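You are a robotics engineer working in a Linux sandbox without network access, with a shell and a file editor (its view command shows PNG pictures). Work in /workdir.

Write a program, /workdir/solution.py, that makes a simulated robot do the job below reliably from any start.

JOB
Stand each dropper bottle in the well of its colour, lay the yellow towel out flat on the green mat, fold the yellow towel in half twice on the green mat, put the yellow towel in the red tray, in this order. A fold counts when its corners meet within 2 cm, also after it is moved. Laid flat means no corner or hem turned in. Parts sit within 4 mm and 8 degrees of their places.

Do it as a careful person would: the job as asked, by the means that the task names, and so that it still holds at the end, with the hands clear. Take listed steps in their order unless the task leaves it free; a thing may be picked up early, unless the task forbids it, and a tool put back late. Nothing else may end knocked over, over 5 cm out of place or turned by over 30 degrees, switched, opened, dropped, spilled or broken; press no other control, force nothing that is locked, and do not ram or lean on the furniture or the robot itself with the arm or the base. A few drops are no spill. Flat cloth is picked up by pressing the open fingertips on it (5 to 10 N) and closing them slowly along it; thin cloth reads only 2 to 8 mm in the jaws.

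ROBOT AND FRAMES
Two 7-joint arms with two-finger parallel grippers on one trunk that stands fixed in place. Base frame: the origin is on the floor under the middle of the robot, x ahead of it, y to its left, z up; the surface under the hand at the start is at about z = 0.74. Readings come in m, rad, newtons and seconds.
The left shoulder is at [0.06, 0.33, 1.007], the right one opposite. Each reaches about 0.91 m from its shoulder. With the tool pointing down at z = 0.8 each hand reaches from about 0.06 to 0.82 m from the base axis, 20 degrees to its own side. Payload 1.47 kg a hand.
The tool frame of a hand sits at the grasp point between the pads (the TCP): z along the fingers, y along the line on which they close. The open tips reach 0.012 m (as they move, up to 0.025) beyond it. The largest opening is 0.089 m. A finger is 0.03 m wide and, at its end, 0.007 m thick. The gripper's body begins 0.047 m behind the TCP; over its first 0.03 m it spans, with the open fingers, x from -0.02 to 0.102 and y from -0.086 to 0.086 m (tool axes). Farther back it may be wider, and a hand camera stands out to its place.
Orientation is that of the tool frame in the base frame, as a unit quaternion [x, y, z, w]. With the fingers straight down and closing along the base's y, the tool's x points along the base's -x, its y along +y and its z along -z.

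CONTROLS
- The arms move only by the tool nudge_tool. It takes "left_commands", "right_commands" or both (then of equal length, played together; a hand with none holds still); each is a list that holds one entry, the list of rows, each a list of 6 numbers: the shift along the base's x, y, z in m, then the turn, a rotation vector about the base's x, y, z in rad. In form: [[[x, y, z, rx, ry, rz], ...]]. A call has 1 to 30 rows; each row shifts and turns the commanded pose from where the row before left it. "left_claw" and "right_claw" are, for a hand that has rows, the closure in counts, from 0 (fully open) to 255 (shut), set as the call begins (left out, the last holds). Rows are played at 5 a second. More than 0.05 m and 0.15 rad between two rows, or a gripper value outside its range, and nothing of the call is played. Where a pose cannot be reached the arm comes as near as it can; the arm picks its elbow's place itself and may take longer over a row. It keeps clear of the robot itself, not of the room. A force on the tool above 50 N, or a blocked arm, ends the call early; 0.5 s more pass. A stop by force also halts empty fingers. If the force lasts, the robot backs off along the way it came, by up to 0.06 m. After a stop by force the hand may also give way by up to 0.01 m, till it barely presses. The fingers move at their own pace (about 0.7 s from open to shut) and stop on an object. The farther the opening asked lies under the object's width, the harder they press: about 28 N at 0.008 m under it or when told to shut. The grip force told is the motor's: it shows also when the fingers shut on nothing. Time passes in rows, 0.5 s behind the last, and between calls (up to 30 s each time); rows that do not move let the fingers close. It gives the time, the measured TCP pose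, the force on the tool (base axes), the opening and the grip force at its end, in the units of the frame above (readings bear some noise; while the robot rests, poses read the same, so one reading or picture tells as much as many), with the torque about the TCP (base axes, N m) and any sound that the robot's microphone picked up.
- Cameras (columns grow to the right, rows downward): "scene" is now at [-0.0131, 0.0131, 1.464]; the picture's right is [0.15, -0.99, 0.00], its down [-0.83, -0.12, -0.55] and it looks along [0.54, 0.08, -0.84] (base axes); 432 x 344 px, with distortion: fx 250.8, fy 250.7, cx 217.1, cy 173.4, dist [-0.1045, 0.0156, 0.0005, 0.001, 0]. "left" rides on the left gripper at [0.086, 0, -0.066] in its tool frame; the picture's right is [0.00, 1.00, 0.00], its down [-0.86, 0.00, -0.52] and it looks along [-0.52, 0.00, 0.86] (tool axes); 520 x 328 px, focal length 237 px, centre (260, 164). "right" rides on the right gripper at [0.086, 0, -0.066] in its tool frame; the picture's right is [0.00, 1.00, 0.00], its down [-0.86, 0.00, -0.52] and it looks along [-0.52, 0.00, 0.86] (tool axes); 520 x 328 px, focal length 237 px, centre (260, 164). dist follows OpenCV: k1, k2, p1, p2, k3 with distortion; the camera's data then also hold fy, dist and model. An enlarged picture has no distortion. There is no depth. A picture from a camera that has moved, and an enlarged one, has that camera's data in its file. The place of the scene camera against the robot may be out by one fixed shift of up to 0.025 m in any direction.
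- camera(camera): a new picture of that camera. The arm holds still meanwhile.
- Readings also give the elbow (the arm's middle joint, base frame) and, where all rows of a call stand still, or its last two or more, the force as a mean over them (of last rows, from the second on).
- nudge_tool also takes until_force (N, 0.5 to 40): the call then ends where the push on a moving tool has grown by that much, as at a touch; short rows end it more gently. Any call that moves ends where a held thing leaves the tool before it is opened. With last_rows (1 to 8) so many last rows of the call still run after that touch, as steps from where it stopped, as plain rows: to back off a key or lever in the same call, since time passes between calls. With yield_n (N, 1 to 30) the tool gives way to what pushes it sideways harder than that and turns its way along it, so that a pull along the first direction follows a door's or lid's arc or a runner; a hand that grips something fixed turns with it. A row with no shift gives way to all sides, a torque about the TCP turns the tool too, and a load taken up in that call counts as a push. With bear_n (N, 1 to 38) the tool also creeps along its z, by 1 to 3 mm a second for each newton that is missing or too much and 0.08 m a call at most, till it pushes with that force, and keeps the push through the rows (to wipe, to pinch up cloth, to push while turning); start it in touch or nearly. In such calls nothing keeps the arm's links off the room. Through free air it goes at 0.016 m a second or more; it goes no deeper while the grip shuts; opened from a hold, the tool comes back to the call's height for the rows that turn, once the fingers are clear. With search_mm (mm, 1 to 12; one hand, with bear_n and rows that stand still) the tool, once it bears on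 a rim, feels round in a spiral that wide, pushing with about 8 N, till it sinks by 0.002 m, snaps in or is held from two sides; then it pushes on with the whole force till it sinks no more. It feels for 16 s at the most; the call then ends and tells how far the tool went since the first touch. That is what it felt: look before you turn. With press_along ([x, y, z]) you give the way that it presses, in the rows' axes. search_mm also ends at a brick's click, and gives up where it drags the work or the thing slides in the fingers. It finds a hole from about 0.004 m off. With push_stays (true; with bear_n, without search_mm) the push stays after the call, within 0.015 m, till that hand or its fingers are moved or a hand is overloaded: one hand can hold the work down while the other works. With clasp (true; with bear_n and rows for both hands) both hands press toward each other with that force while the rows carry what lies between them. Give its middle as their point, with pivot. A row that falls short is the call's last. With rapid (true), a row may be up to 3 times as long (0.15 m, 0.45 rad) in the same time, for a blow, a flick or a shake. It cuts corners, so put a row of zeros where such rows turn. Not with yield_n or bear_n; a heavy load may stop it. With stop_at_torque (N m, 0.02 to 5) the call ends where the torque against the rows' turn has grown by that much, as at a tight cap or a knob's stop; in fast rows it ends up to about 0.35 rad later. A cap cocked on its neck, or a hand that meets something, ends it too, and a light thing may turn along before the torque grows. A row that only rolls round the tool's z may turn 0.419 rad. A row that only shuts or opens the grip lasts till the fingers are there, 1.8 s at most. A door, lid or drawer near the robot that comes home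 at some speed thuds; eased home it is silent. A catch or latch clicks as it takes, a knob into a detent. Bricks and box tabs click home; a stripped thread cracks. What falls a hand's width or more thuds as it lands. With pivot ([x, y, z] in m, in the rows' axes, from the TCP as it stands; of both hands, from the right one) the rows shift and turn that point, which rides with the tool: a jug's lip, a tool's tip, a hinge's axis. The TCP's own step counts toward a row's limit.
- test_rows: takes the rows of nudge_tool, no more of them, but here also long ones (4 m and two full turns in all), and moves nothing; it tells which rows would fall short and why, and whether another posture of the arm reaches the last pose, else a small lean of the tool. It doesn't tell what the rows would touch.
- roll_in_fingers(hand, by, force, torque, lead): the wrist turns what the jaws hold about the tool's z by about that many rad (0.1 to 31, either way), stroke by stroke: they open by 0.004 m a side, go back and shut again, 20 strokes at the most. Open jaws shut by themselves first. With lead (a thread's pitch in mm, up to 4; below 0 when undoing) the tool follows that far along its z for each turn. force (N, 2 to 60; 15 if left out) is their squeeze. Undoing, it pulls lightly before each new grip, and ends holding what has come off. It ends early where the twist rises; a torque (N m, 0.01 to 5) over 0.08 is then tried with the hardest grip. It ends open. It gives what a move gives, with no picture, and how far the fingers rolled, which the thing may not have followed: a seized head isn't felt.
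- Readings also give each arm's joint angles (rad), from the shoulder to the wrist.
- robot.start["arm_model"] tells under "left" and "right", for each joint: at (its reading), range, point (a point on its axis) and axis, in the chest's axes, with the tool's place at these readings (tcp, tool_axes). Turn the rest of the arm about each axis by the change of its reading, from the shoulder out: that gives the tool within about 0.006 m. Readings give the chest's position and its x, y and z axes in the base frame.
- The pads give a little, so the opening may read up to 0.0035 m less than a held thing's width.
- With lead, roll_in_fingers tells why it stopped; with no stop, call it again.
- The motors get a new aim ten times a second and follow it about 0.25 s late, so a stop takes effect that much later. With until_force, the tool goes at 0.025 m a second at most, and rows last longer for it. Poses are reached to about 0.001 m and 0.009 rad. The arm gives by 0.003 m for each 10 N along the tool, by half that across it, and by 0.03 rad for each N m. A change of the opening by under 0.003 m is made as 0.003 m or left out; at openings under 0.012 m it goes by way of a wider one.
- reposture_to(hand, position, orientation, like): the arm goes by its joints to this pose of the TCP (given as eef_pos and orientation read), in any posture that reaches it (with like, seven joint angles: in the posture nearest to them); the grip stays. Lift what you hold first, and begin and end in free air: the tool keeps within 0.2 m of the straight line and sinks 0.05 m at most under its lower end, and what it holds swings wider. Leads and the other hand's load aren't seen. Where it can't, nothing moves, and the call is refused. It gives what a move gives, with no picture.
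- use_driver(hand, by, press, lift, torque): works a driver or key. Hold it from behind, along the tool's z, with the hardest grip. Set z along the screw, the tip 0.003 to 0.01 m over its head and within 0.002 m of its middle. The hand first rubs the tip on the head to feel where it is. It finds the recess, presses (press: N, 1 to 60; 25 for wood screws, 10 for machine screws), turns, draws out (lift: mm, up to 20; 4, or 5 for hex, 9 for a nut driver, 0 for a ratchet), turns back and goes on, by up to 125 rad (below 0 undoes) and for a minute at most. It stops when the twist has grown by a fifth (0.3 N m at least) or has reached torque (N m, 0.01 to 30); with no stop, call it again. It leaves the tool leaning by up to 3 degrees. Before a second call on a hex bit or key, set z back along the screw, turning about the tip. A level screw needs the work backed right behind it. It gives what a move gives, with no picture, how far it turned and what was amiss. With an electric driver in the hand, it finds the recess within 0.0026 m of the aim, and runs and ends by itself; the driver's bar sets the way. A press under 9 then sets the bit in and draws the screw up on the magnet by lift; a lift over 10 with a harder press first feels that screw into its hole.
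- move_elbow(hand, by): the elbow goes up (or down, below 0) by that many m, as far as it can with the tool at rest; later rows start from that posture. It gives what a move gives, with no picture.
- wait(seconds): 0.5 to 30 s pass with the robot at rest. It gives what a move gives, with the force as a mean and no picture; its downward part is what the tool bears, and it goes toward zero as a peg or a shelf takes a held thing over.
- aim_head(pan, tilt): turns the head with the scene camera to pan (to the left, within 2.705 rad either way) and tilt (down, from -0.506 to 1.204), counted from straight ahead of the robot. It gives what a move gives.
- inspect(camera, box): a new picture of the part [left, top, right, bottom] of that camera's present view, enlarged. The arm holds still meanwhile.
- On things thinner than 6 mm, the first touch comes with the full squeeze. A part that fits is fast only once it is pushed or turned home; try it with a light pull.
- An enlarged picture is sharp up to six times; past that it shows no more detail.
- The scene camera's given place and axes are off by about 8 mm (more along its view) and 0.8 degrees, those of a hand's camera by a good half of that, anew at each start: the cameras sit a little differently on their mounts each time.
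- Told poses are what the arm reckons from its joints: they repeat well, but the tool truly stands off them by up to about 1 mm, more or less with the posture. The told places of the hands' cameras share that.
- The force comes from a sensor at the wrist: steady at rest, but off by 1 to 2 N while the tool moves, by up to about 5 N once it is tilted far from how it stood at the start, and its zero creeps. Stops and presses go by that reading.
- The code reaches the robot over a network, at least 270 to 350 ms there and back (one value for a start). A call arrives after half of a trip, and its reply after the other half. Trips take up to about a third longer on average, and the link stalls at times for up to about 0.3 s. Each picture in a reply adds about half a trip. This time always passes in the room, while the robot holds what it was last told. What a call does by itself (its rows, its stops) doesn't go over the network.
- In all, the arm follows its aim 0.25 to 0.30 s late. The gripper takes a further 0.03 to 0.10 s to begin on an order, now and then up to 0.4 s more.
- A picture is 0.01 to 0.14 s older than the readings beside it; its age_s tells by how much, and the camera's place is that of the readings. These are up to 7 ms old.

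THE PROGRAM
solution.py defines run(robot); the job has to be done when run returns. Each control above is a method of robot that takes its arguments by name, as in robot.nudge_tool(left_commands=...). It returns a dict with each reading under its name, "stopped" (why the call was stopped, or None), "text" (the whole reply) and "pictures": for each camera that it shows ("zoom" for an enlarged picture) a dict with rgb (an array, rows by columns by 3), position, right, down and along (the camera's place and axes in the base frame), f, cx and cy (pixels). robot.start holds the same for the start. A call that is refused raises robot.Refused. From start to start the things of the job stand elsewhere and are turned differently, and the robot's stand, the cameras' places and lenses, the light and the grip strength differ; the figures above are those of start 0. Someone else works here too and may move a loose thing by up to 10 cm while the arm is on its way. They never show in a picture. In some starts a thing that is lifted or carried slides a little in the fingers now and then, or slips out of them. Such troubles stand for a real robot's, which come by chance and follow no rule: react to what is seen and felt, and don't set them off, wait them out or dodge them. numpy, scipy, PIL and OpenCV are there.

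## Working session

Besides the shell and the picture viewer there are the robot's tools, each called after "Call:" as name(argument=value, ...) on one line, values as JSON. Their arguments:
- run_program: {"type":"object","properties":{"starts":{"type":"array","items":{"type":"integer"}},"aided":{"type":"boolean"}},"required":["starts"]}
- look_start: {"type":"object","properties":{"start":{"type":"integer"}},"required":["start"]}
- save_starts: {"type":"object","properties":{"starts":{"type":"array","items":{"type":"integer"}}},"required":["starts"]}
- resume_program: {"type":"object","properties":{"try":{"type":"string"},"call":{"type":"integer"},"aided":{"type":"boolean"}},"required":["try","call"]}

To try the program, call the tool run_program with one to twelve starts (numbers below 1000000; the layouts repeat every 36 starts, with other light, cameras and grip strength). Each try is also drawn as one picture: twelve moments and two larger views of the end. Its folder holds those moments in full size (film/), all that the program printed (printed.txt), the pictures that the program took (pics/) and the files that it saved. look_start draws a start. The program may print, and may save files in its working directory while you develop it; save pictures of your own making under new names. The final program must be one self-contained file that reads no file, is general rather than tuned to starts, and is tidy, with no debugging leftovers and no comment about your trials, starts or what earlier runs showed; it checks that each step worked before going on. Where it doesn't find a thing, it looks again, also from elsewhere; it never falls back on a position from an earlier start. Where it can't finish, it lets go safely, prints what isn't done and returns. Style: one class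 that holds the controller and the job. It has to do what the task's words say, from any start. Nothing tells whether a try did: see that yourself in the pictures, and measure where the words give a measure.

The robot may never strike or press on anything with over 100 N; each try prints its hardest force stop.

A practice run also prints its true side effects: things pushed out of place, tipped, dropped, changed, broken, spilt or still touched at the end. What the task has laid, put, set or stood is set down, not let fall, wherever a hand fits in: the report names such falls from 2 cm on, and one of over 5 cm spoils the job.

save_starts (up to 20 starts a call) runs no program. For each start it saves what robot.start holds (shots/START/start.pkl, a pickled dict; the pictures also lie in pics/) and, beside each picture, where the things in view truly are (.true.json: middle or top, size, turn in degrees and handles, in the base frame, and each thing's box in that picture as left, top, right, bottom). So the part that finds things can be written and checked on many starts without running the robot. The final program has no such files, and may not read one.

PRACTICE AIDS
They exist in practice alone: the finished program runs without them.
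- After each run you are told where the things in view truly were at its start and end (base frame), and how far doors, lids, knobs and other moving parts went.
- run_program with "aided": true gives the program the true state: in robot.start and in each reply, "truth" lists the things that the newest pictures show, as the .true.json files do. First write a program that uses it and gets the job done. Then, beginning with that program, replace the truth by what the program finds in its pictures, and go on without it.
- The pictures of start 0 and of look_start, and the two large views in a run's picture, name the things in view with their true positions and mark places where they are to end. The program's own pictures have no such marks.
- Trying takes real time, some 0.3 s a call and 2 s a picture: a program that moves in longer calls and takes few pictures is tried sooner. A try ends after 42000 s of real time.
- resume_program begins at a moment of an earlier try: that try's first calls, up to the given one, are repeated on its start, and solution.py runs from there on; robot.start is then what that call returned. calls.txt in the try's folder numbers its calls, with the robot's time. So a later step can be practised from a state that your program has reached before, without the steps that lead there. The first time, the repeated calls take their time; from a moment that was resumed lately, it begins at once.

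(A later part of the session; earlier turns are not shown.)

```bash
cd /workdir; wc -l src/*; cat src/head.py src/core.py
```

```text
   556 src/bottles.py
   367 src/core.py
   246 src/fold.py
   104 src/head.py
   123 src/survey.py
    57 src/tail.py
   425 src/towel.py
    89 src/vision.py
  1967 total
"""Racks the dropper bottles, then spreads the towel, folds it twice and puts it in the tray."""
from itertools import combinations, product

import cv2
import numpy as np
from scipy import ndimage
from scipy.optimize import least_squares, minimize
from scipy.spatial.distance import cdist
from scipy.spatial.transform import Rotation

STEPS = ('standing the bottles in their wells', 'laying the towel flat', 'the first fold', 'the second fold',
         'putting the towel in the tray')
HANDS = ('left', 'right')
SIDE = {'left': 1.0, 'right': -1.0}
UP = np.array([0.0, 0.0, 1.0])
DOWN = [0.0, 0.0, -1.0]
RED, GREEN, BLUE = range(3)
POSE_SCALE = np.array([1, 1, 1, 0.3, 0.3, 0.3])  # weighs turns against shifts
JAW_SPAN = 0.089
UPRIGHT_REACH = 0.715                        # from the shoulder, of a tool that points straight down at the table
CAMERA_AT = np.array([0.086, 0.0, -0.066])  # in the tool frame
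SIGHT = 0.32                                # tool tilt at which its camera has a clear view straight down
# Balls that enclose a hand: x, y, z in the tool frame, and radius.
HAND_BALLS = np.array([
    [0, 0, -0.02, 0.022], [0, 0.035, -0.06, 0.022], [0, -0.035, -0.06, 0.022],
    [0, 0.025, -0.1, 0.036], [0, -0.025, -0.1, 0.036], [0, 0, -0.15, 0.045],
    [-0.05, 0, -0.11, 0.028], [0.086, 0, -0.068, 0.022], [0.06, 0, -0.1, 0.015]])
# The middles of the wells' rings, from the middle of the stand's foot, lowest row first.
WELLS = np.array([(x, y, z) for x, z, count in ((-0.046, 0.0238, 3), (0.0, 0.0397, 4), (0.046, 0.0556, 4))
                  for y in 0.042 * (np.arange(count) - (count - 1) / 2)])
RING_RADIUS = 0.0189
WELL_DEPTH = 0.016
STAND_HALF = np.array([0.069, 0.085])
STAND_HEIGHT = 0.12                          # with its bottles
STAND_BALLS = np.array([(x + along, y, height, 0.008) for x, z in np.unique(WELLS[:, ::2], axis=0)
                        for along in np.linspace(-0.015, 0.015, 4) for y in np.linspace(-0.077, 0.077, 18)
                        for height in np.arange(z - 0.008, 0, -0.011)])
# Offsets at which a bottle feels for its well, one after the other.
PROBES = np.array([(0, 0)] + [(radius * np.cos(angle), radius * np.sin(angle)) for radius in (0.0022, 0.004)
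                              for angle in np.radians([0, 180, 60, -60, 120, -120])])
# Spots on a bottle: height, radius, and angle round its axis from the seen side.
# Those of its outline, and of its skin clear of the label, come as foot, both flanks and top.
BOTTLE_OUTLINE = np.array([
    [(0.0, 0.0125, angle) for angle in np.linspace(-1.1, 1.1, 6)],
    *([(height, 0.0125, side) for height in (0.002, 0.007, 0.012, 0.038, 0.042, 0.046)] for side in (-1.57, 1.57)),
    [(height, radius, side * angle) for side in (-1, 1)
     for height, radius, angle in ((0.046, 0.0125, 2.0), (0.063, 0.0086, 1.7), (0.064, 0.0086, 2.3))]])
BOTTLE_SKIN = np.array([
    [(0.008, 0.0125, angle) for angle in np.linspace(-0.7, 0.7, 4)],
    *([(0.041, 0.0125, 0.7 * side), (0.041, 0.0125, 0.2 * side), (0.048, 0.0105, 0.9 * side),
       (0.058, 0.0086, 0.45 * side)] for side in (-1, 1)),
    [(0.057, 0.0086, 0), (0.063, 0.008, 0), (0.065, 0.005, -1.3), (0.065, 0.005, 1.3)]])
BOTTLE_FLANKS = np.array([(height, 0.0125, side) for height in np.linspace(0.012, 0.046, 8) for side in (-1.57, 1.57)])
BOTTLE_TOP = np.array([(height, radius, angle) for height, radius, count in ((0.064, 0.0086, 24), (0.077, 0.003, 10))
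                       for angle in np.arange(count) * 2 * np.pi / count])
BOTTLE_PROFILE = np.array([*BOTTLE_OUTLINE[:3].reshape(-1, 3), *(
    (height, radius, side) for side in (-1.57, 1.57) for height, radius
    in ((0.05, 0.01), (0.054, 0.0086), (0.058, 0.0086), (0.062, 0.0086), (0.069, 0.0035), (0.072, 0.0032), (0.075, 0.003)))])
BOTTLE_BALLS = ((0.01, 0.013), (0.024, 0.013), (0.038, 0.013), (0.057, 0.009), (0.072, 0.004))  # height, radius
BOTTLE_HEIGHT = 0.077
BOTTLE_RADIUS = 0.0125
CAP_FOOT = 0.054                             # height on a bottle at which the finger tips grip its cap
CAP_OPENING = 0.032
TOWEL_SIDE = 0.3
CORNER_ANGLES = np.radians([135, 45, -45, -135])  # near left, far left, far right, near right
PINCH = 0.05                                 # opening for a pinch of cloth
PINCH_INSET = 0.039                          # of a pinch's middle from the hem
CREASE_PINCH = 0.043
TWO_LAYERS = 0.0034                          # the jaws read more than this on a ridge of doubled cloth
TRAY_SIDE = 0.216
TRAY_HEIGHT = 0.028


class Job:
    """The controller of the two arms, and the job done with it."""

    def __init__(self, robot):
        self.robot = robot
        self.state = robot.start
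        self.model = {hand: self.read_model(hand) for hand in HANDS}
        self.mount = {hand: np.eye(4) for hand in HANDS}
        self.lens = {hand: self.read_lens(hand) for hand in HANDS}
        self.table_z = 0.74
        self.mat_z = 0.742
        self.wall_y = self.model['left']['point'][0, 1] + 0.16  # taken as near until it is seen
        self.front_x = 0.0
        self.boxes = {}                                          # to keep clear of: centre, yaw, half sides, height
        self.clutter = 0.12                                      # height of what else may stand on the table
        self.wood = None
        self.mat = self.mat_size = self.mat_yaw = None
        self.stand = self.stand_yaw = self.well_colours = None
        self.feet = {}                                           # of the standing bottles, by their wells
        self.fallen = {}                                         # foot and axis of the lying ones
        self.refuted = []                                        # places that proved empty
        self.bias = np.zeros(2)                                  # where wells are felt to be, from where they are seen
        self.racked = set()
        self.held = None                                         # the held bottle's foot, in the tool frame
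        self.tray = self.tray_yaw = None
        self.used = []                                           # places at which the towel has just been held
        self.trailing = 0                                        # the way along x in which it has just been laid
        self.touches = 0                                         # how often it has been touched up since
        self.swatches = []                                       # its pattern at each corner
        self.done = 0                                            # steps of the job
        self.goes = 0                                            # at the step at hand

    # ------------------------------------------------------------------ poses

    @staticmethod
    def frame(place, yaw=0.0, tilt=0.0):
        """Tool pointing down, its camera side towards yaw, its fingers tilted that way."""
        pose = np.eye(4)
        pose[:3, :3] = Rotation.from_euler('ZYX', [yaw, -tilt, np.pi]).as_matrix()
        pose[:3, 3] = place
        return pose

    @staticmethod
    def moved(pose, shift=(0, 0, 0), turn=(0, 0, 0), to=None):
        """The pose shifted (or put at a place) and turned about the base's axes."""
        new = pose.copy()
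        new[:3, :3] = Rotation.from_rotvec(turn).as_matrix() @ pose[:3, :3]
        new[:3, 3] = (pose[:3, 3] if to is None else np.asarray(to)) + shift
        return new

    @staticmethod
    def step(a, b):
        """Shift and rotation vector from pose(s) a to pose(s) b."""
        turn = Rotation.from_matrix(b[..., :3, :3] @ np.swapaxes(a[..., :3, :3], -1, -2))
        return np.concatenate([b[..., :3, 3] - a[..., :3, 3], turn.as_rotvec()], -1)

    @staticmethod
    def unit(vector):
        return vector / (np.linalg.norm(vector, axis=-1, keepdims=True) + 1e-12)

    @staticmethod
    def heading(vector):
        return np.arctan2(vector[1], vector[0])

    @staticmethod
    def towards(angle):
        return np.array([np.cos(angle), np.sin(angle)])

    @staticmethod
    def wrapped(angle):
        return (angle + np.pi) % (2 * np.pi) - np.pi

    def beyond(self, points, centre, yaw, half):
        """How far points lie outside a level rectangle, along each of its two axes."""
        axes = np.array([self.towards(yaw), self.towards(yaw + np.pi / 2)])
        return np.abs((points[..., :2] - centre[:2]) @ axes.T) - half

    @staticmethod
    def tip_reach(opening):
        """How far the finger tips stand beyond the TCP."""
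        return 0.025 - 0.013 * (opening / JAW_SPAN) ** 3

    def pose(self, hand):
        pose = np.eye(4)
        pose[:3, :3] = Rotation.from_quat(self.state[hand + '_orientation']).as_matrix()
        pose[:3, 3] = self.state[hand + '_eef_pos']
        return pose

    def joints(self, hand):
        return np.array(self.state[hand + '_joint angles'])

    def width(self, hand):
        return self.state[hand + '_width']

    def force(self, hand):
        return np.array(self.state[hand + '_ft_force'])

    # ------------------------------------------------------------- kinematics

    def read_model(self, hand):
        start = self.robot.start
        model = {key: np.array(value, float) for key, value in start['arm_model'][hand].items()}
        model['point'] += start['chest position']
        model['tcp'] += start['chest position']
        model['axis'] = self.unit(model['axis'])
        model['tool_axes'] = Rotation.from_matrix(model['tool_axes'].T).as_matrix()
        return model

    def forward(self, hand, q):
        """Joint points, joint axes and tool poses for a stack of postures."""
        model = self.model[hand]
        turn, shift = np.tile(np.eye(3), (len(q), 1, 1)), np.zeros((len(q), 3))
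        points, axes = np.zeros((2, len(q), 7, 3))
        for j in range(7):
            points[:, j] = turn @ model['point'][j] + shift
            axes[:, j] = turn @ model['axis'][j]
            spin = Rotation.from_rotvec(axes[:, j] * (q[:, [j]] - model['at'][j])).as_matrix()
            turn = spin @ turn
            shift = np.einsum('nij,nj->ni', spin, shift - points[:, j]) + points[:, j]
        tool = np.tile(np.eye(4), (len(q), 1, 1))
        tool[:, :3, :3] = turn @ model['tool_axes']
        tool[:, :3, 3] = turn @ model['tcp'] + shift
        return points, axes, tool

    @staticmethod
    def slopes(points, axes, tool):
        """How the tool's pose changes with each joint."""
        return np.concatenate([np.cross(axes, tool[:, None, :3, 3] - points), axes], 2) * POSE_SCALE

    def agility(self, hand, q):
        """How far postures are from those in which the tool cannot move every way."""
        slope = self.slopes(*self.forward(hand, q.reshape(-1, 7)))
        return np.sqrt(np.abs(np.linalg.eigvalsh(slope.transpose(0, 2, 1) @ slope)[:, 0])).reshape(q.shape[:-1])

    def inverse(self, hand, q, poses, swivel=None, rounds=3):
        """Postures near q for the poses, and the misses. Swivel swings the elbow inwards."""
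        low, high = self.model[hand]['range'].T
        for _ in range(rounds):
            points, axes, tool = self.forward(hand, q)
            error = self.step(tool, poses) * POSE_SCALE
            miss = np.linalg.norm(error, axis=1)
            slope = self.slopes(points, axes, tool)
            if swivel is not None:
                line = self.unit(points[:, 4] - points[:, 0])
                inward = self.unit(np.cross(line, UP)) * SIDE[hand]
                upward = np.cross(inward, line) * SIDE[hand]
                a, b = (((points[:, 3] - points[:, 0]) * v).sum(1, keepdims=True) for v in (inward, upward))
                across = (inward * b - upward * a) / (a * a + b * b)
                swing = (np.cross(axes, points[:, [3]] - points) * across[:, None]).sum(2, keepdims=True)
                swing[:, 3:] = 0
                slope = np.concatenate([slope, 0.1 * swing], 2)
                error = np.c_[error, 0.1 * (swivel - np.arctan2(a, b)[:, 0])]
            normal = slope.transpose(0, 2, 1) @ slope + 1e-4 * np.eye(error.shape[1])
            change = (slope @ np.linalg.solve(normal, error[..., None]))[..., 0]
            change *= np.minimum(1, 0.4 / (np.abs(change).max(1, keepdims=True) + 1e-9))
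            q = np.clip(q + change, low, high)
        return q, miss

    def follow(self, hand, q, paths, parts=6):
        """The postures an arm runs through along straight paths, and its worst miss."""
        trail, worst = [q], np.zeros(len(q))
        for k in range(paths.shape[1] - 1):
            step = self.step(paths[:, k], paths[:, k + 1])
            for share in np.arange(1, parts + 1) / parts:
                poses = paths[:, k].copy()
                poses[:, :3, 3] += share * step[:, :3]
                poses[:, :3, :3] = Rotation.from_rotvec(share * step[:, 3:]).as_matrix() @ poses[:, :3, :3]
                q, miss = self.inverse(hand, q, poses, rounds=4)
                worst = np.maximum(worst, miss)
                trail.append(q)
        return np.stack(trail, 1), worst

    def balls(self, hand, q):
        """Balls (x, y, z, radius) around an arm: base to forearm, wrist, then hand."""
        points, axes, tool = self.forward(hand, q.reshape(-1, 7))
        shoulder, elbow, wrist, flange = (points[:, j] for j in (0, 3, 4, 6))
        hub, bulge, back, cheek = (SIDE[hand] * axes[:, j] for j in (1, 3, 4, 5))
        arm = [(shoulder - 0.2 * UP, 0.065), (shoulder - 0.1 * UP, 0.065), (shoulder, 0.065),
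               (shoulder + 0.055 * hub, 0.06), ((shoulder + elbow) / 2, 0.06), (elbow, 0.06),
               (elbow + 0.08 * bulge, 0.062), (wrist + 0.27 * back + 0.055 * bulge, 0.062),
               (wrist + 0.17 * back, 0.055), (wrist + 0.08 * back + 0.04 * cheek, 0.045),
               (wrist + 0.055 * cheek, 0.05), (wrist, 0.05), (flange - 0.11 * tool[:, :3, 2], 0.045),
               (flange - 0.04 * tool[:, :3, 2], 0.045)]
        arm += [(tool[:, :3, :3] @ ball[:3] + tool[:, :3, 3], ball[3]) for ball in HAND_BALLS]
        balls = np.stack([np.c_[centre, np.full(len(centre), radius)] for centre, radius in arm], 1)
        return balls.reshape(q.shape[:-1] + balls.shape[1:])

    @staticmethod
    def gap(a, b):
        """The least distance between two sets of balls."""
        a, b = a[..., :, None, :], b[..., None, :, :]
        return (np.linalg.norm(a[..., :3] - b[..., :3], axis=-1) - a[..., 3] - b[..., 3]).min((-1, -2))

    def arm_room(self, left, right):
        """The least room between the two arms; elbows and forearms need more than hands."""
        return min(self.gap(left, right).min(), self.gap(left[..., 4:10, :], right[..., 4:10, :]).min() / 2 - 0.003)

    @staticmethod
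    def squeeze(room, least, easy):
        """A cost that is zero with easy room, one with the least, and prohibitive below."""
        return np.clip((easy - room) / (easy - least), 0, None) ** 2 + 100 * (room < least)

    def strain(self, hand, q, balls):
        """The cost of postures for being near joint limits, the room or the robot itself."""
        low, high = self.model[hand]['range'].T
        centres, radii = balls[..., :3], balls[..., 3]
        cost = self.squeeze(np.minimum(q - low, high - q).min(-1), 0.15, 0.75)
        cost += self.squeeze(q[..., 3], 0.6, 0.9)
        cost += self.squeeze(self.gap(balls[..., :5, :], balls[..., 9:, :]), 0.005, 0.04)
        mast = np.linalg.norm(centres[..., :2] - [-0.04, 0], axis=-1) - radii - 0.05
        cost += self.squeeze(mast.min(-1), 0.0, 0.03)
        cost += self.squeeze((centres[..., 4:, 2] - radii[..., 4:]).min(-1) - self.table_z, 0.003, 0.01)
        cost += self.squeeze(self.wall_y - (centres[..., 1] + radii).max(-1), 0.004, 0.035)
        cost += self.squeeze(self.elbow_room(balls), 0.012, 0.08)
        for *rectangle, height in self.boxes.values():
            outside = np.concatenate([self.beyond(centres, *rectangle), centres[..., 2:] - self.table_z - height], -1)
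            cost += self.squeeze((np.linalg.norm(np.maximum(outside, 0), axis=-1) - radii).min(-1), 0.002, 0.015)
        return cost

    def elbow_room(self, balls):
        """How far an elbow stays from the wall; it swings unforeseeably once over the shoulder."""
        limit = min(self.wall_y, self.model['left']['point'][0, 1] + 0.17)
        return limit - (balls[..., 5:9, 1] + balls[..., 5:9, 3]).max(-1)

    def in_reach(self, hand, pose):
        """The pose, its tool tipped away from the shoulder as far as the reach demands."""
        shoulder = self.model[hand]['point'][0]
        axis = self.unit(np.cross(pose[:3, 3] - shoulder, UP))
        for angle in np.arange(0, 1.4, 0.05):
            tipped = self.moved(pose, turn=axis * angle)
            along = tipped[:3, 2]
            span = tipped[:3, 3] - 0.247 * along - shoulder
            if np.hypot(span @ along, np.linalg.norm(np.cross(span, along)) - 0.076) < 0.615:
                break
        return tipped

    # --------------------------------------------------------------- planning

    def rate(self, hand, paths, costs):
        """Rates each path from several postures; the first of each is the one rows lead to."""
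        paths, now = np.array(paths), self.joints(hand)
        count = len(paths)
        lead = np.stack([np.tile(self.pose(hand), (count, 1, 1)), paths[:, 0]], 1)
        by_rows, miss = self.follow(hand, np.tile(now, (count, 1)), lead, parts=10)
        entries, misses = [by_rows], [miss]
        swivels = (-0.3, 0.0, 0.35, 0.7, 1.05) if hand == 'left' else (-0.4, 0.0, 0.5)
        for swivel, bend in product(swivels, (-1, 1)):
            seed = np.array([1.4 * bend * np.sign(swivel), 0.6 * bend, -1.4 * bend * np.sign(swivel), 1.9, 0, 1.3, 0])
            q, miss = self.inverse(hand, np.tile(seed, (count, 1)), paths[:, 0], swivel, rounds=18)
            entries.append(now + np.linspace(0, 1, 11)[:, None] * (q - now)[:, None])
            misses.append(miss)
        entry, miss = np.concatenate(entries), np.concatenate(misses)
        index = np.tile(np.arange(count), len(entries))
        by_joints = np.arange(len(index)) >= count
        keep = miss < 0.002
        entry, index, by_joints = entry[keep], index[keep], by_joints[keep]
        if not len(index):
            return []
        trail, miss = self.follow(hand, entry[:, -1], paths[index])
        balls, entry_balls = self.balls(hand, trail), self.balls(hand, entry)
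        on_entry = self.strain(hand, entry, entry_balls)
        heights = entry_balls[:, :, -len(HAND_BALLS), 2] - self.table_z - 0.045
        ends = heights[:, [0, -1]].min(1)
        sags = heights.min(1) < np.clip(self.clutter + 0.015, ends - 0.045, ends - 0.01)
        stiff = np.minimum(self.agility(hand, trail).min(1), self.agility(hand, entry[:, 1:]).min(1) + by_joints)
        cost = (np.asarray(costs)[index] + self.strain(hand, trail, balls).max(1) + 100 * (miss > 0.002)
                + 0.3 * np.maximum(on_entry.max(1) - on_entry[:, 0], 0) + 30 * sags + 2 * self.squeeze(stiff, 0.018, 0.045)
                + 0.15 * by_joints + 0.02 * np.abs(entry[:, -1] - now).sum(1))
        return [dict(index=index[k], path=paths[index[k]], posture=entry[k, -1], by_joints=by_joints[k],
                     cost=cost[k], balls=balls[k], entry=entry_balls[k]) for k in np.argsort(cost)[:60]]

    def plan(self, choices):
        """Picks for each hand one of its (paths, costs), clear of the other arm; None if none is."""
        rated = {hand: [option for option in self.rate(hand, *choices[hand]) if option['cost'] < 25]
                 for hand in choices}
        now = {hand: self.balls(hand, self.joints(hand)[None]) for hand in HANDS}
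        tightest = min(0.004, self.arm_room(*now.values()) - 0.003)
        best, least = None, 25.0
        for options in product(*rated.values()):
            plan = dict(zip(rated, options))
            cost = sum(option['cost'] for option in options)
            if cost >= least:
                continue
            left, right = (plan.get(hand) or dict(entry=now[hand], balls=now[hand]) for hand in HANDS)
            cost += self.squeeze(self.arm_room(left['balls'], right['balls']), 0.004, 0.04)
            if cost >= least:
                continue
            left_first = min(self.arm_room(left['entry'], right['entry'][:1]), self.arm_room(left['entry'][-1:], right['entry']))
            right_first = min(self.arm_room(left['entry'][:1], right['entry']), self.arm_room(left['entry'], right['entry'][-1:]))
            cost += 0.3 * self.squeeze(max(left_first, right_first), tightest, 0.04)
            if cost < least:
                order = HANDS if left_first > right_first else HANDS[::-1]
                best, least = {hand: plan[hand] for hand in order if hand in plan}, cost
        return best

    def enter(self, plan, opening=None):
        """Brings the hands to the first poses of a plan, in the planned postures."""
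        for hand, option in plan.items():
            first = option['path'][0]
            if option['by_joints']:
                self.reposture(hand, first, option['posture'])
            if not self.move({hand: [first]}, opening=opening):
                return False
        return True

    def travel(self, hand, poses, costs=None, opening=None):
        """Takes a free hand to the easiest of the poses."""
        plan = self.plan({hand: ([[pose] for pose in poses], costs or [0.0] * len(poses))})
        return plan is not None and self.enter(plan, opening)

    # ----------------------------------------------------------------- motion

    def call(self, control, **arguments):
        reply = getattr(self.robot, control)(**arguments)
        if 'left_eef_pos' in reply:
            self.state = reply
        return reply

    def reposture(self, hand, pose, posture):
        try:
            self.call('reposture_to', hand=hand, position=pose[:3, 3].tolist(), like=posture.tolist(),
                      orientation=Rotation.from_matrix(pose[:3, :3]).as_quat().tolist())
        except self.robot.Refused:
            return False
        return not self.state['stopped']

    def play(self, rows, opening=None, **options):
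        """Plays rows for one or both hands; False if a call was cut short."""
        for first in range(0, len(next(iter(rows.values()))), 30):
            arguments = dict(options)
            for hand in rows:
                arguments[hand + '_commands'] = [np.asarray(rows[hand][first:first + 30], float).tolist()]
                if opening is not None:
                    arguments[hand + '_claw'] = int(np.clip(round(255 * (1 - opening / JAW_SPAN)), 0, 255))
            reply = self.call('nudge_tool', **arguments)
            if reply['stopped'] or 'out of reach' in reply['text']:
                return False
        return True

    def shun_wall(self, path):
        """Swings the left elbow inwards first where a path would take it close to the wall."""
        pose, posture, steps = self.pose('left'), self.joints('left')[None], []
        while len(steps) < 14:
            trail, _ = self.follow('left', posture, np.array([[pose, *path]]))
            if self.elbow_room(self.balls('left', trail)).min() > (0.025 if steps else 0.005):
                for posture in steps if pose[2, 3] < self.table_z + 0.22 else steps[-1:]:
                    self.reposture('left', pose, posture)
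                return
            posture = self.inverse('left', self.inverse('left', posture, pose[None], 1.2, rounds=1)[0], pose[None])[0]
            steps.append(posture[0])

    def move(self, paths, speed=0.24, settle=0, **options):
        """Moves the hands together in straight lines through their poses."""
        if ('left' in paths and not self.holds_bottle()
                and max(self.pose('left')[2, 3], paths['left'][-1][2, 3]) > self.table_z + 0.1):
            self.shun_wall(paths['left'])
        steps = {hand: self.step(np.array([self.pose(hand), *path[:-1]]), np.array(path))
                 for hand, path in paths.items()}
        stack = np.array(list(steps.values()))
        counts = np.maximum(np.linalg.norm(stack[..., :3], axis=-1) / (0.2 * speed),
                            np.linalg.norm(stack[..., 3:], axis=-1) / 0.14).max(0)
        counts = np.maximum(np.ceil(counts), 1).astype(int)
        rows = {hand: np.r_[np.repeat(step / counts[:, None], counts, 0), np.zeros((settle, 6))]
                for hand, step in steps.items()}
        return self.play(rows, **options)

    def leave(self, paths, speed=0.1):
        """Moves hands away from what they have let go of, also where its leaving ends a call."""
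        for k in range(len(next(iter(paths.values())))):
            leg = {hand: path[k:k + 1] for hand, path in paths.items()}
            if not self.move(leg, speed) and 'left the tool' in self.state['text']:
                self.move(leg, speed)

    def shift(self, hands, by, **options):
        return self.move({hand: [self.moved(self.pose(hand), by)] for hand in hands}, **options)

    def stay(self, hands, rows=1, **options):
        return self.play({hand: np.zeros((rows, 6)) for hand in hands}, **options)

    def park(self, hand):
        """Lifts a free hand and takes it to its own side, out of the other's way."""
        self.rise([hand])
        place = np.array([0.33, 0.3 if hand == 'left' else -0.4, 1.08])
        if np.linalg.norm(self.pose(hand)[:3, 3] - place) > 0.02:
            self.travel(hand, [self.frame(place, yaw) for yaw in (0.0, -0.6, 0.6)], [0.0, 0.1, 0.1])

    def rise(self, hands, height=0.2):
        low = [hand for hand in hands if self.pose(hand)[2, 3] < self.table_z + height - 0.01]
        if low:
            tops = {hand: self.moved(self.pose(hand), to=[*self.pose(hand)[:2, 3], self.table_z + height])
                    for hand in low}
            self.move({hand: [self.in_reach(hand, top)] for hand, top in tops.items()})

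    def unfold_arms(self):
        """Swings the left elbow away from the wall, then turns both hands' cameras outwards."""
        self.shun_wall([self.moved(self.pose('left'), [0, 0.02, 0])])
        self.park('right')
        self.park('left')
```

```bash
cd /workdir; cat src/fold.py src/tail.py
```

```text
    # ---------------------------------------------------------------- folding

    def swatch(self, towel, corner, inward, first, last):
        """The cloth's pattern on a square between two distances from the hems that meet in a corner."""
        runs = np.arange(first, last, 0.001)
        places = corner + runs[:, None, None] * self.towards(inward - np.pi / 4) + runs[:, None] * self.towards(inward + np.pi / 4)
        tones = self.sample(towel['picture'], np.dstack([places, np.full(places.shape[:2], towel['height'])]), 'tones')
        cloth = np.min([self.covers(towel, places + by) for by in product((-0.002, 0.002), repeat=2)], 0) > 0.9
        return np.nan_to_num(np.where(cloth[..., None], tones - np.nanmedian(tones[cloth], 0), 0))

    def note_pattern(self, towel):
        corners = self.corners(towel)
        self.swatches = [self.swatch(towel, corner, self.heading(corners.mean(0) - corner), 0.004, 0.075) for corner in corners]

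    def loose_corners(self, towel):
        """The corners of a folded towel's top layer, found by their pattern.

        Each has its place, the heading from it into the towel, the tip of the layers
        under it, and the widest gap among the layers' corners that can be seen.
        """
        corners, line, found = self.corners(towel), towel['outline'], []
        for k, corner in enumerate(corners):
            inward = self.heading(self.unit(corners[k - 1] - corner) + self.unit(corners[k - 3] - corner))
            best, place = 0.62, None
            for turned in inward + np.radians(np.arange(-16, 17, 4)):
                seen = self.swatch(towel, corner, turned, -0.026, 0.115)
                for swatch in self.swatches:
                    _, likeness, _, cell = cv2.minMaxLoc(cv2.matchTemplate(seen, swatch, cv2.TM_CCOEFF_NORMED))
                    if likeness > best:
                        best, place = likeness, corner + self.towards(turned + np.radians([45, -45])) @ np.subtract(cell, 30) / 1000
            if place is not None:
                tips = line[(line @ self.towards(inward + np.radians([155, 180, 205]))).argmax(0)]
                found.append(dict(place=place, inward=inward, tip=tips[cdist([place], tips).argmax()],
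                                  gap=cdist([place, *tips], tips).max()))
        return found

    def corners_meet(self, towel, count):
        gaps = [corner['gap'] for corner in self.loose_corners(towel)]
        return len(gaps) == count and max(gaps) < (0.014 if self.goes < 3 else 0.018)

    def crease_ends(self, towel, first):
        """Where a line that halves two opposite sides meets the outline."""
        corners = np.roll(self.corners(towel), -first, 0)
        a, b = (corners[0] + corners[1]) / 2, (corners[2] + corners[3]) / 2
        line = a + np.linspace(-0.2, 1.2, 400)[:, None] * (b - a)
        return line[self.covers(towel, line) > 0.5][[0, -1]]

    def edge_grips(self, end, out, leans):
        """Pinch poses just inside an edge that close along it, leaning outwards, and their costs."""
        return [(self.pinch_pose(end - out * (0.016 - 0.008 * np.sign(lean)), self.heading(flip * out), -flip * lean, CREASE_PINCH),
                 0.5 * rank) for flip, (rank, lean) in product((1, -1), enumerate(leans))]

    def lay_path(self, hand, grip, crease, centre, way, low):
        """Lifts a hand's end of a crease, draws the hanging halves along way onto centre, and leaves."""
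        held = grip[:2, 3] + 0.025 * grip[:2, 2]
        across = np.array([-way[1], way[0]])
        across *= np.sign(across @ (crease[0] - crease[1]))
        turn = self.wrapped(self.heading(across) - self.heading(crease[0] - crease[1]))
        place = centre + across * ((held - crease.mean(0)) @ self.unit(crease[0] - crease[1]))
        path = [self.held_at(hand, grip, held, low + 0.142)] + [
            self.held_at(hand, grip, place + along * way, low + height, turn)
            for along, height in ((-0.2, 0.125), (-0.07, 0.088), (0.025, 0.03), (0.058, 0.0))]
        return path + [self.in_reach(hand, self.moved(path[-1], [*(along * way + SIDE[hand] * apart * across), height]))
                       for along, apart, height in ((0.035, 0, 0.03), (0.04, 0.04, 0.1))]

    def lay_fold(self, plan):
        """Runs the lay_paths that end a plan; the opened fingers stroke the crease over as they leave."""
        paths = {hand: plan[hand]['path'][-7:] for hand in HANDS}
        if not (self.move({hand: paths[hand][:2] for hand in HANDS}, speed=0.15, settle=2) and self.holds_cloth(HANDS)
                and self.move({hand: paths[hand][2:5] for hand in HANDS}, speed=0.12)):
            return False
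        self.stay(HANDS, 2, opening=0.03)
        self.leave({hand: paths[hand][5:] for hand in HANDS})
        return True

    def fold_once(self, towel):
        """Lifts the towel by the middles of its side hems and lays it down, the crease towards the robot."""
        self.note_pattern(towel)
        way = -self.towards(self.mat_yaw)
        crease = self.crease_ends(towel, 0)
        centre = self.mat + way * np.clip(self.mat[0] - 0.57, -0.08, 0.05)
        choices = {}
        for hand, end in zip(HANDS, crease):
            grips, costs = zip(*self.edge_grips(end, self.unit(end - crease.mean(0)), (0, 0.2, -0.2, 0.35)))
            choices[hand] = ([[self.moved(grip, 0.08 * UP), grip, *self.lay_path(hand, grip, crease, centre, way, 0.008)]
                              for grip in grips], costs)
        plan = self.plan(choices)
        if plan and not (self.enter(plan, CREASE_PINCH) and self.pinch({hand: plan[hand]['path'][1] for hand in HANDS}, CREASE_PINCH)
                         and self.lay_fold(plan)):
            self.give_up(HANDS)
        return centre

    def is_halved(self, towel):
        """Whether the towel lies as a neat half on the mat; layers that miss each other would widen it."""
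        sides, stray, _ = self.measure(towel)
        return (np.abs(sides - [0.148, 0.297, 0.148, 0.297]).max() < 0.012 and stray < 0.011
                and self.on_mat(towel['outline'], -0.01).all() and self.corners_meet(towel, 2))

    def take_ridge(self, path):
        """Shuts the left hand on both layers of the ridge, reaching deeper if it gets only one."""
        for depth in (0.0, 0.012):
            self.move({'left': [self.moved(path[-1], -depth * UP)]}, speed=0.12)
            self.stay(['left'], 3, opening=0)
            if self.width('left') > TWO_LAYERS:
                return self.shift(['left'], depth * UP, speed=0.05)
            self.stay(['left'], 2, opening=0.07)
        return False

    def fold_again(self, towel):
        """The right hand raises a ridge from the spine, the left takes it at the open edge, and both lay it down."""
        way = self.towards(self.mat_yaw - np.pi / 2)
        crease = self.crease_ends(towel, 1)
        out = self.unit(crease[1] - crease[0])
        draw = np.array([*(0.05 * out), 0.0])
        centre = np.clip([0.55, 0.03], self.mat - [0.085, 0.075], self.mat + [0.08, -0.02])
        choices = {}
        for hand, end, leans in zip(HANDS, crease, ((0, 0.15, -0.15), (0.45, 0.55, 0.35, 0.65))):
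            grips, costs = zip(*self.edge_grips(end, -SIDE[hand] * out, leans))
            if hand == 'right':
                shifts = [draw + 0.08 * UP, 0 * UP, 0.025 * UP + draw / 4, *[draw + 0.052 * UP] * 3]
            else:
                shifts = [*[0.1 * UP] * 4, draw + 0.1 * UP, draw + 0.033 * UP]
            paths = [[self.moved(grip, shift) for shift in shifts] for grip in grips]
            choices[hand] = ([path + self.lay_path(hand, path[-1], crease + draw[:2], centre, way, shifts[-1][2] - 0.015)
                              for path in paths], costs)
        plan = self.plan(choices)
        if plan:
            left, right = (plan[hand]['path'] for hand in HANDS)
            if not (self.enter(plan, CREASE_PINCH) and self.pinch({'right': right[1]}, CREASE_PINCH)
                    and self.move({'right': right[2:4]}, speed=0.08) and self.move({'left': left[4:5]}, speed=0.12, opening=0.07)
                    and self.take_ridge(left[:6]) and self.lay_fold(plan)):
                self.give_up(HANDS)
        return centre

    def is_quartered(self, towel):
        """Whether the towel lies folded twice, neatly or not."""
        sides, stray, _ = self.measure(towel)
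        return np.abs(sides - 0.15).max() < 0.025 and stray < 0.02 and len(self.loose_corners(towel)) == 1

    def is_folded(self, towel):
        return self.is_quartered(towel) and self.corners_meet(towel, 1)

    def spine(self, towel, share):
        """A place on the second crease, a share of its length from its open end, and the way out from there."""
        corner, = self.loose_corners(towel)
        corners = self.corners(towel)
        _, a, b, _ = np.roll(corners, -cdist([corner['place']], corners).argmin(), 0)
        out = self.towards(corner['inward'] + np.pi / 4)
        line = a + share * (b - a) + np.linspace(-0.04, 0.03, 141)[:, None] * out
        return line[self.covers(towel, line) > 0.5][-1], out

    def straddles(self, place, out, opening):
        """Pinch poses at a place that close along out, leaning more and more towards the robot, and their costs."""
        along = np.array([-out[1], out[0]])
        return [(self.pinch_pose(place, self.heading(flip * along), lean * np.sign(flip * along[0]), opening), 3 * lean)
                for flip, lean in product((1, -1), (0, 0.3, 0.55, 0.75, 0.9))]

    def neaten(self, towel):
        """One finger lays the spine down and pins it, while the other strokes the top layer out."""
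        spine, out = self.spine(towel, 0.3)
        grips, costs = zip(*self.straddles(spine - 0.045 * out, out, 0.055))
        self.mind_tray(-0.012)
        plan = self.plan({'right': ([[self.moved(grip, [*(aside * out), height]) for aside, height
                                      in ((0.02, 0.08), (0.02, 0.026), (0, 0.011), (0, 0.08))] for grip in grips], costs)})
        self.mind_tray()
        if plan and self.enter(plan, 0.055):
            free = self.state
            if self.move({'right': plan['right']['path'][1:3]}, speed=0.08):
                self.bear(plan, 6, 8)
                self.work_finger({'right': -out}, (0.063, 0.071, 0.079, 0.087), 8, free)
            self.leave({'right': [self.moved(self.pose('right'), 0.08 * UP)]})
        return towel['middle']

    # --------------------------------------------------------------- the tray

    def find_tray(self):
        """Finds the red tray with the right hand's camera."""
        centres = [] if self.tray is None else [self.tray]
        for centre in centres + list(self.mat + np.array([(0.2, -0.3), (-0.05, -0.4), (0.3, -0.05)])):
            if not self.look_at('right', [*centre, self.table_z], 0.4, (0, -0.4, 0.4), (SIGHT, 0.55, 0.8, 1.0)):
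                continue
            picture, points = self.shoot('right'), self.grid(centre, 0.35, 0.002, self.table_z + TRAY_HEIGHT)
            colours = self.sample(picture, points)
            red = (self.ratio(colours, RED, GREEN) > 0.27) & (np.abs(self.ratio(colours, GREEN, BLUE)) < 0.25)
            red = self.largest(ndimage.binary_opening(red, iterations=1))
            if red.any():
                middle, sides, yaw = self.rectangle(points[red])
                if np.abs(sides - TRAY_SIDE).max() < 0.035:
                    self.tray, self.tray_yaw = middle, yaw
                    self.mind_tray()
                    return True
        return False

    def mind_tray(self, margin=0.02):
        """Has plans keep so far above the tray; with no margin the fingers may reach into it."""
        if self.tray is not None:
            self.boxes['tray'] = (self.tray, self.tray_yaw, TRAY_SIDE / 2, TRAY_HEIGHT + margin)

    def in_tray(self, places, margin=0.0):
        return self.tray is not None and (self.beyond(places, *self.boxes['tray'][:3]) < margin).all()

    def stow_plan(self, spine, out):
        """Plans to pinch the spine, one finger on the mat beyond it, and to draw the towel in over the tray's rim."""
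        paths, costs = [], []
        for (grip, cost), quarter, skew in product(self.straddles(spine - 0.008 * out, out, CREASE_PINCH), range(4), (0, 0.25, -0.25)):
            way = self.towards(self.tray_yaw + quarter * np.pi / 2 + skew)
            turn = self.wrapped(self.heading(way) - self.heading(out))
            if abs(turn) < 1.7:
                grip = self.moved(grip, turn=0.1 * np.array([-out[1], out[0], 0]))
                offset = Rotation.from_rotvec(turn * UP).apply(grip[:3, 3] - [*spine, 0])
                paths.append([self.moved(grip, 0.08 * UP), grip, self.moved(grip, [*(0.01 * out), 0.045])] + [
                    self.moved(grip, offset, turn * UP, to=[*(self.tray + run * way), height])
                    for run, height in ((-0.145, 0.055), (-0.045, 0.06), (0.035, 0.05), (0.067, 0.014), (0.067, 0.09))])
                costs.append(cost + 6 * abs(skew) + 0.7 * abs(turn))
        self.mind_tray(0.0)
        plan = self.plan({'right': (paths, costs)})
        self.mind_tray()
        return plan

    def stow(self, towel):
        """Takes the folded towel into the tray by its spine."""
        spine, out = self.spine(towel, 0.5)
        plan = self.find_tray() and self.stow_plan(spine, out)
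        if not plan or not self.enter(plan, CREASE_PINCH):
            return towel['middle']
        path = plan['right']['path']
        self.move({'right': [self.moved(path[1], 0.025 * UP)]}, speed=0.15)
        self.bear(plan, 12, 10)
        self.work_finger({'right': out}, (0.035, 0.027, 0.019, 0.012), 10)
        self.bear(plan, 2, 10, opening=0)
        if not (self.holds_cloth(plan) and self.move({'right': path[2:3]}, speed=0.1) and self.holds_cloth(plan)
                and self.move({'right': path[3:6]}, speed=0.12)):
            self.give_up(plan)
            return towel['middle']
        self.move({'right': path[6:7]}, speed=0.05, until_force=4)
        self.stay(plan, 3, opening=0.035)
        self.leave({'right': [self.moved(self.pose('right'), 0.08 * UP)]})
        self.find_tray()
        return self.tray

    def lies_in_tray(self, towel):
        return self.is_quartered(towel) and self.in_tray(towel['outline'], -0.003)

    def is_stowed(self, towel):
        return self.lies_in_tray(towel) and self.corners_meet(towel, 1)

    # ---------------------------------------------------------------- the job

    def next_go(self, towel):
        """Counts a step that the towel shows done, and gives the action that suits it; None once all are done.

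        A towel that suits none of a step's actions, or has had enough goes at it, is spread anew.
        """
        goals = {1: self.lies_flat, 2: self.is_halved, 3: self.is_folded, 4: self.is_stowed}
        actions = {2: [(self.lies_flat, self.fold_once)],
                   3: [(self.is_halved, self.fold_again), (self.is_quartered, self.neaten)],
                   4: [(self.lies_in_tray, self.neaten), (self.is_quartered, self.stow)]}
        if goals[self.done](towel):
            self.done, self.goes = self.done + 1, 0
        if self.done == len(STEPS):
            return None
        for suits, action in actions.get(self.done, []):
            if self.goes < 4 and suits(towel):
                self.goes += 1
                return action
        if self.done > 1:
            self.done, self.used = 1, []
        return self.flatten

    def treat_towel(self):
        """Works on the towel, looking at it after each go."""
        self.boxes['stand'] = (self.stand, self.stand_yaw, STAND_HALF, STAND_HEIGHT)
        self.clutter = 0.03
        self.park('left')
        self.find_tray()
        towel = self.find_towel(self.mat + [-0.08, -0.27])
        for _ in range(45):
            action = towel and self.next_go(towel)
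            if not action:
                return
            self.park('right')
            towel = self.find_towel(action(towel))

    def work(self):
        """Does the job's steps in their order, and reports those that are not done."""
        try:
            if (self.survey() or self.survey()) and self.rack_bottles():
                self.done = 1
                self.treat_towel()
        except Exception as error:
            print('Stopped by', repr(error))
            if self.holds_bottle():
                self.set_bottle_down(len(WELLS) - 1)
            self.give_up(HANDS)
        for hand in HANDS:
            self.park(hand)
        for step in STEPS[self.done:]:
            print('Not done:', step)


def run(robot):
    Job(robot).work()
```

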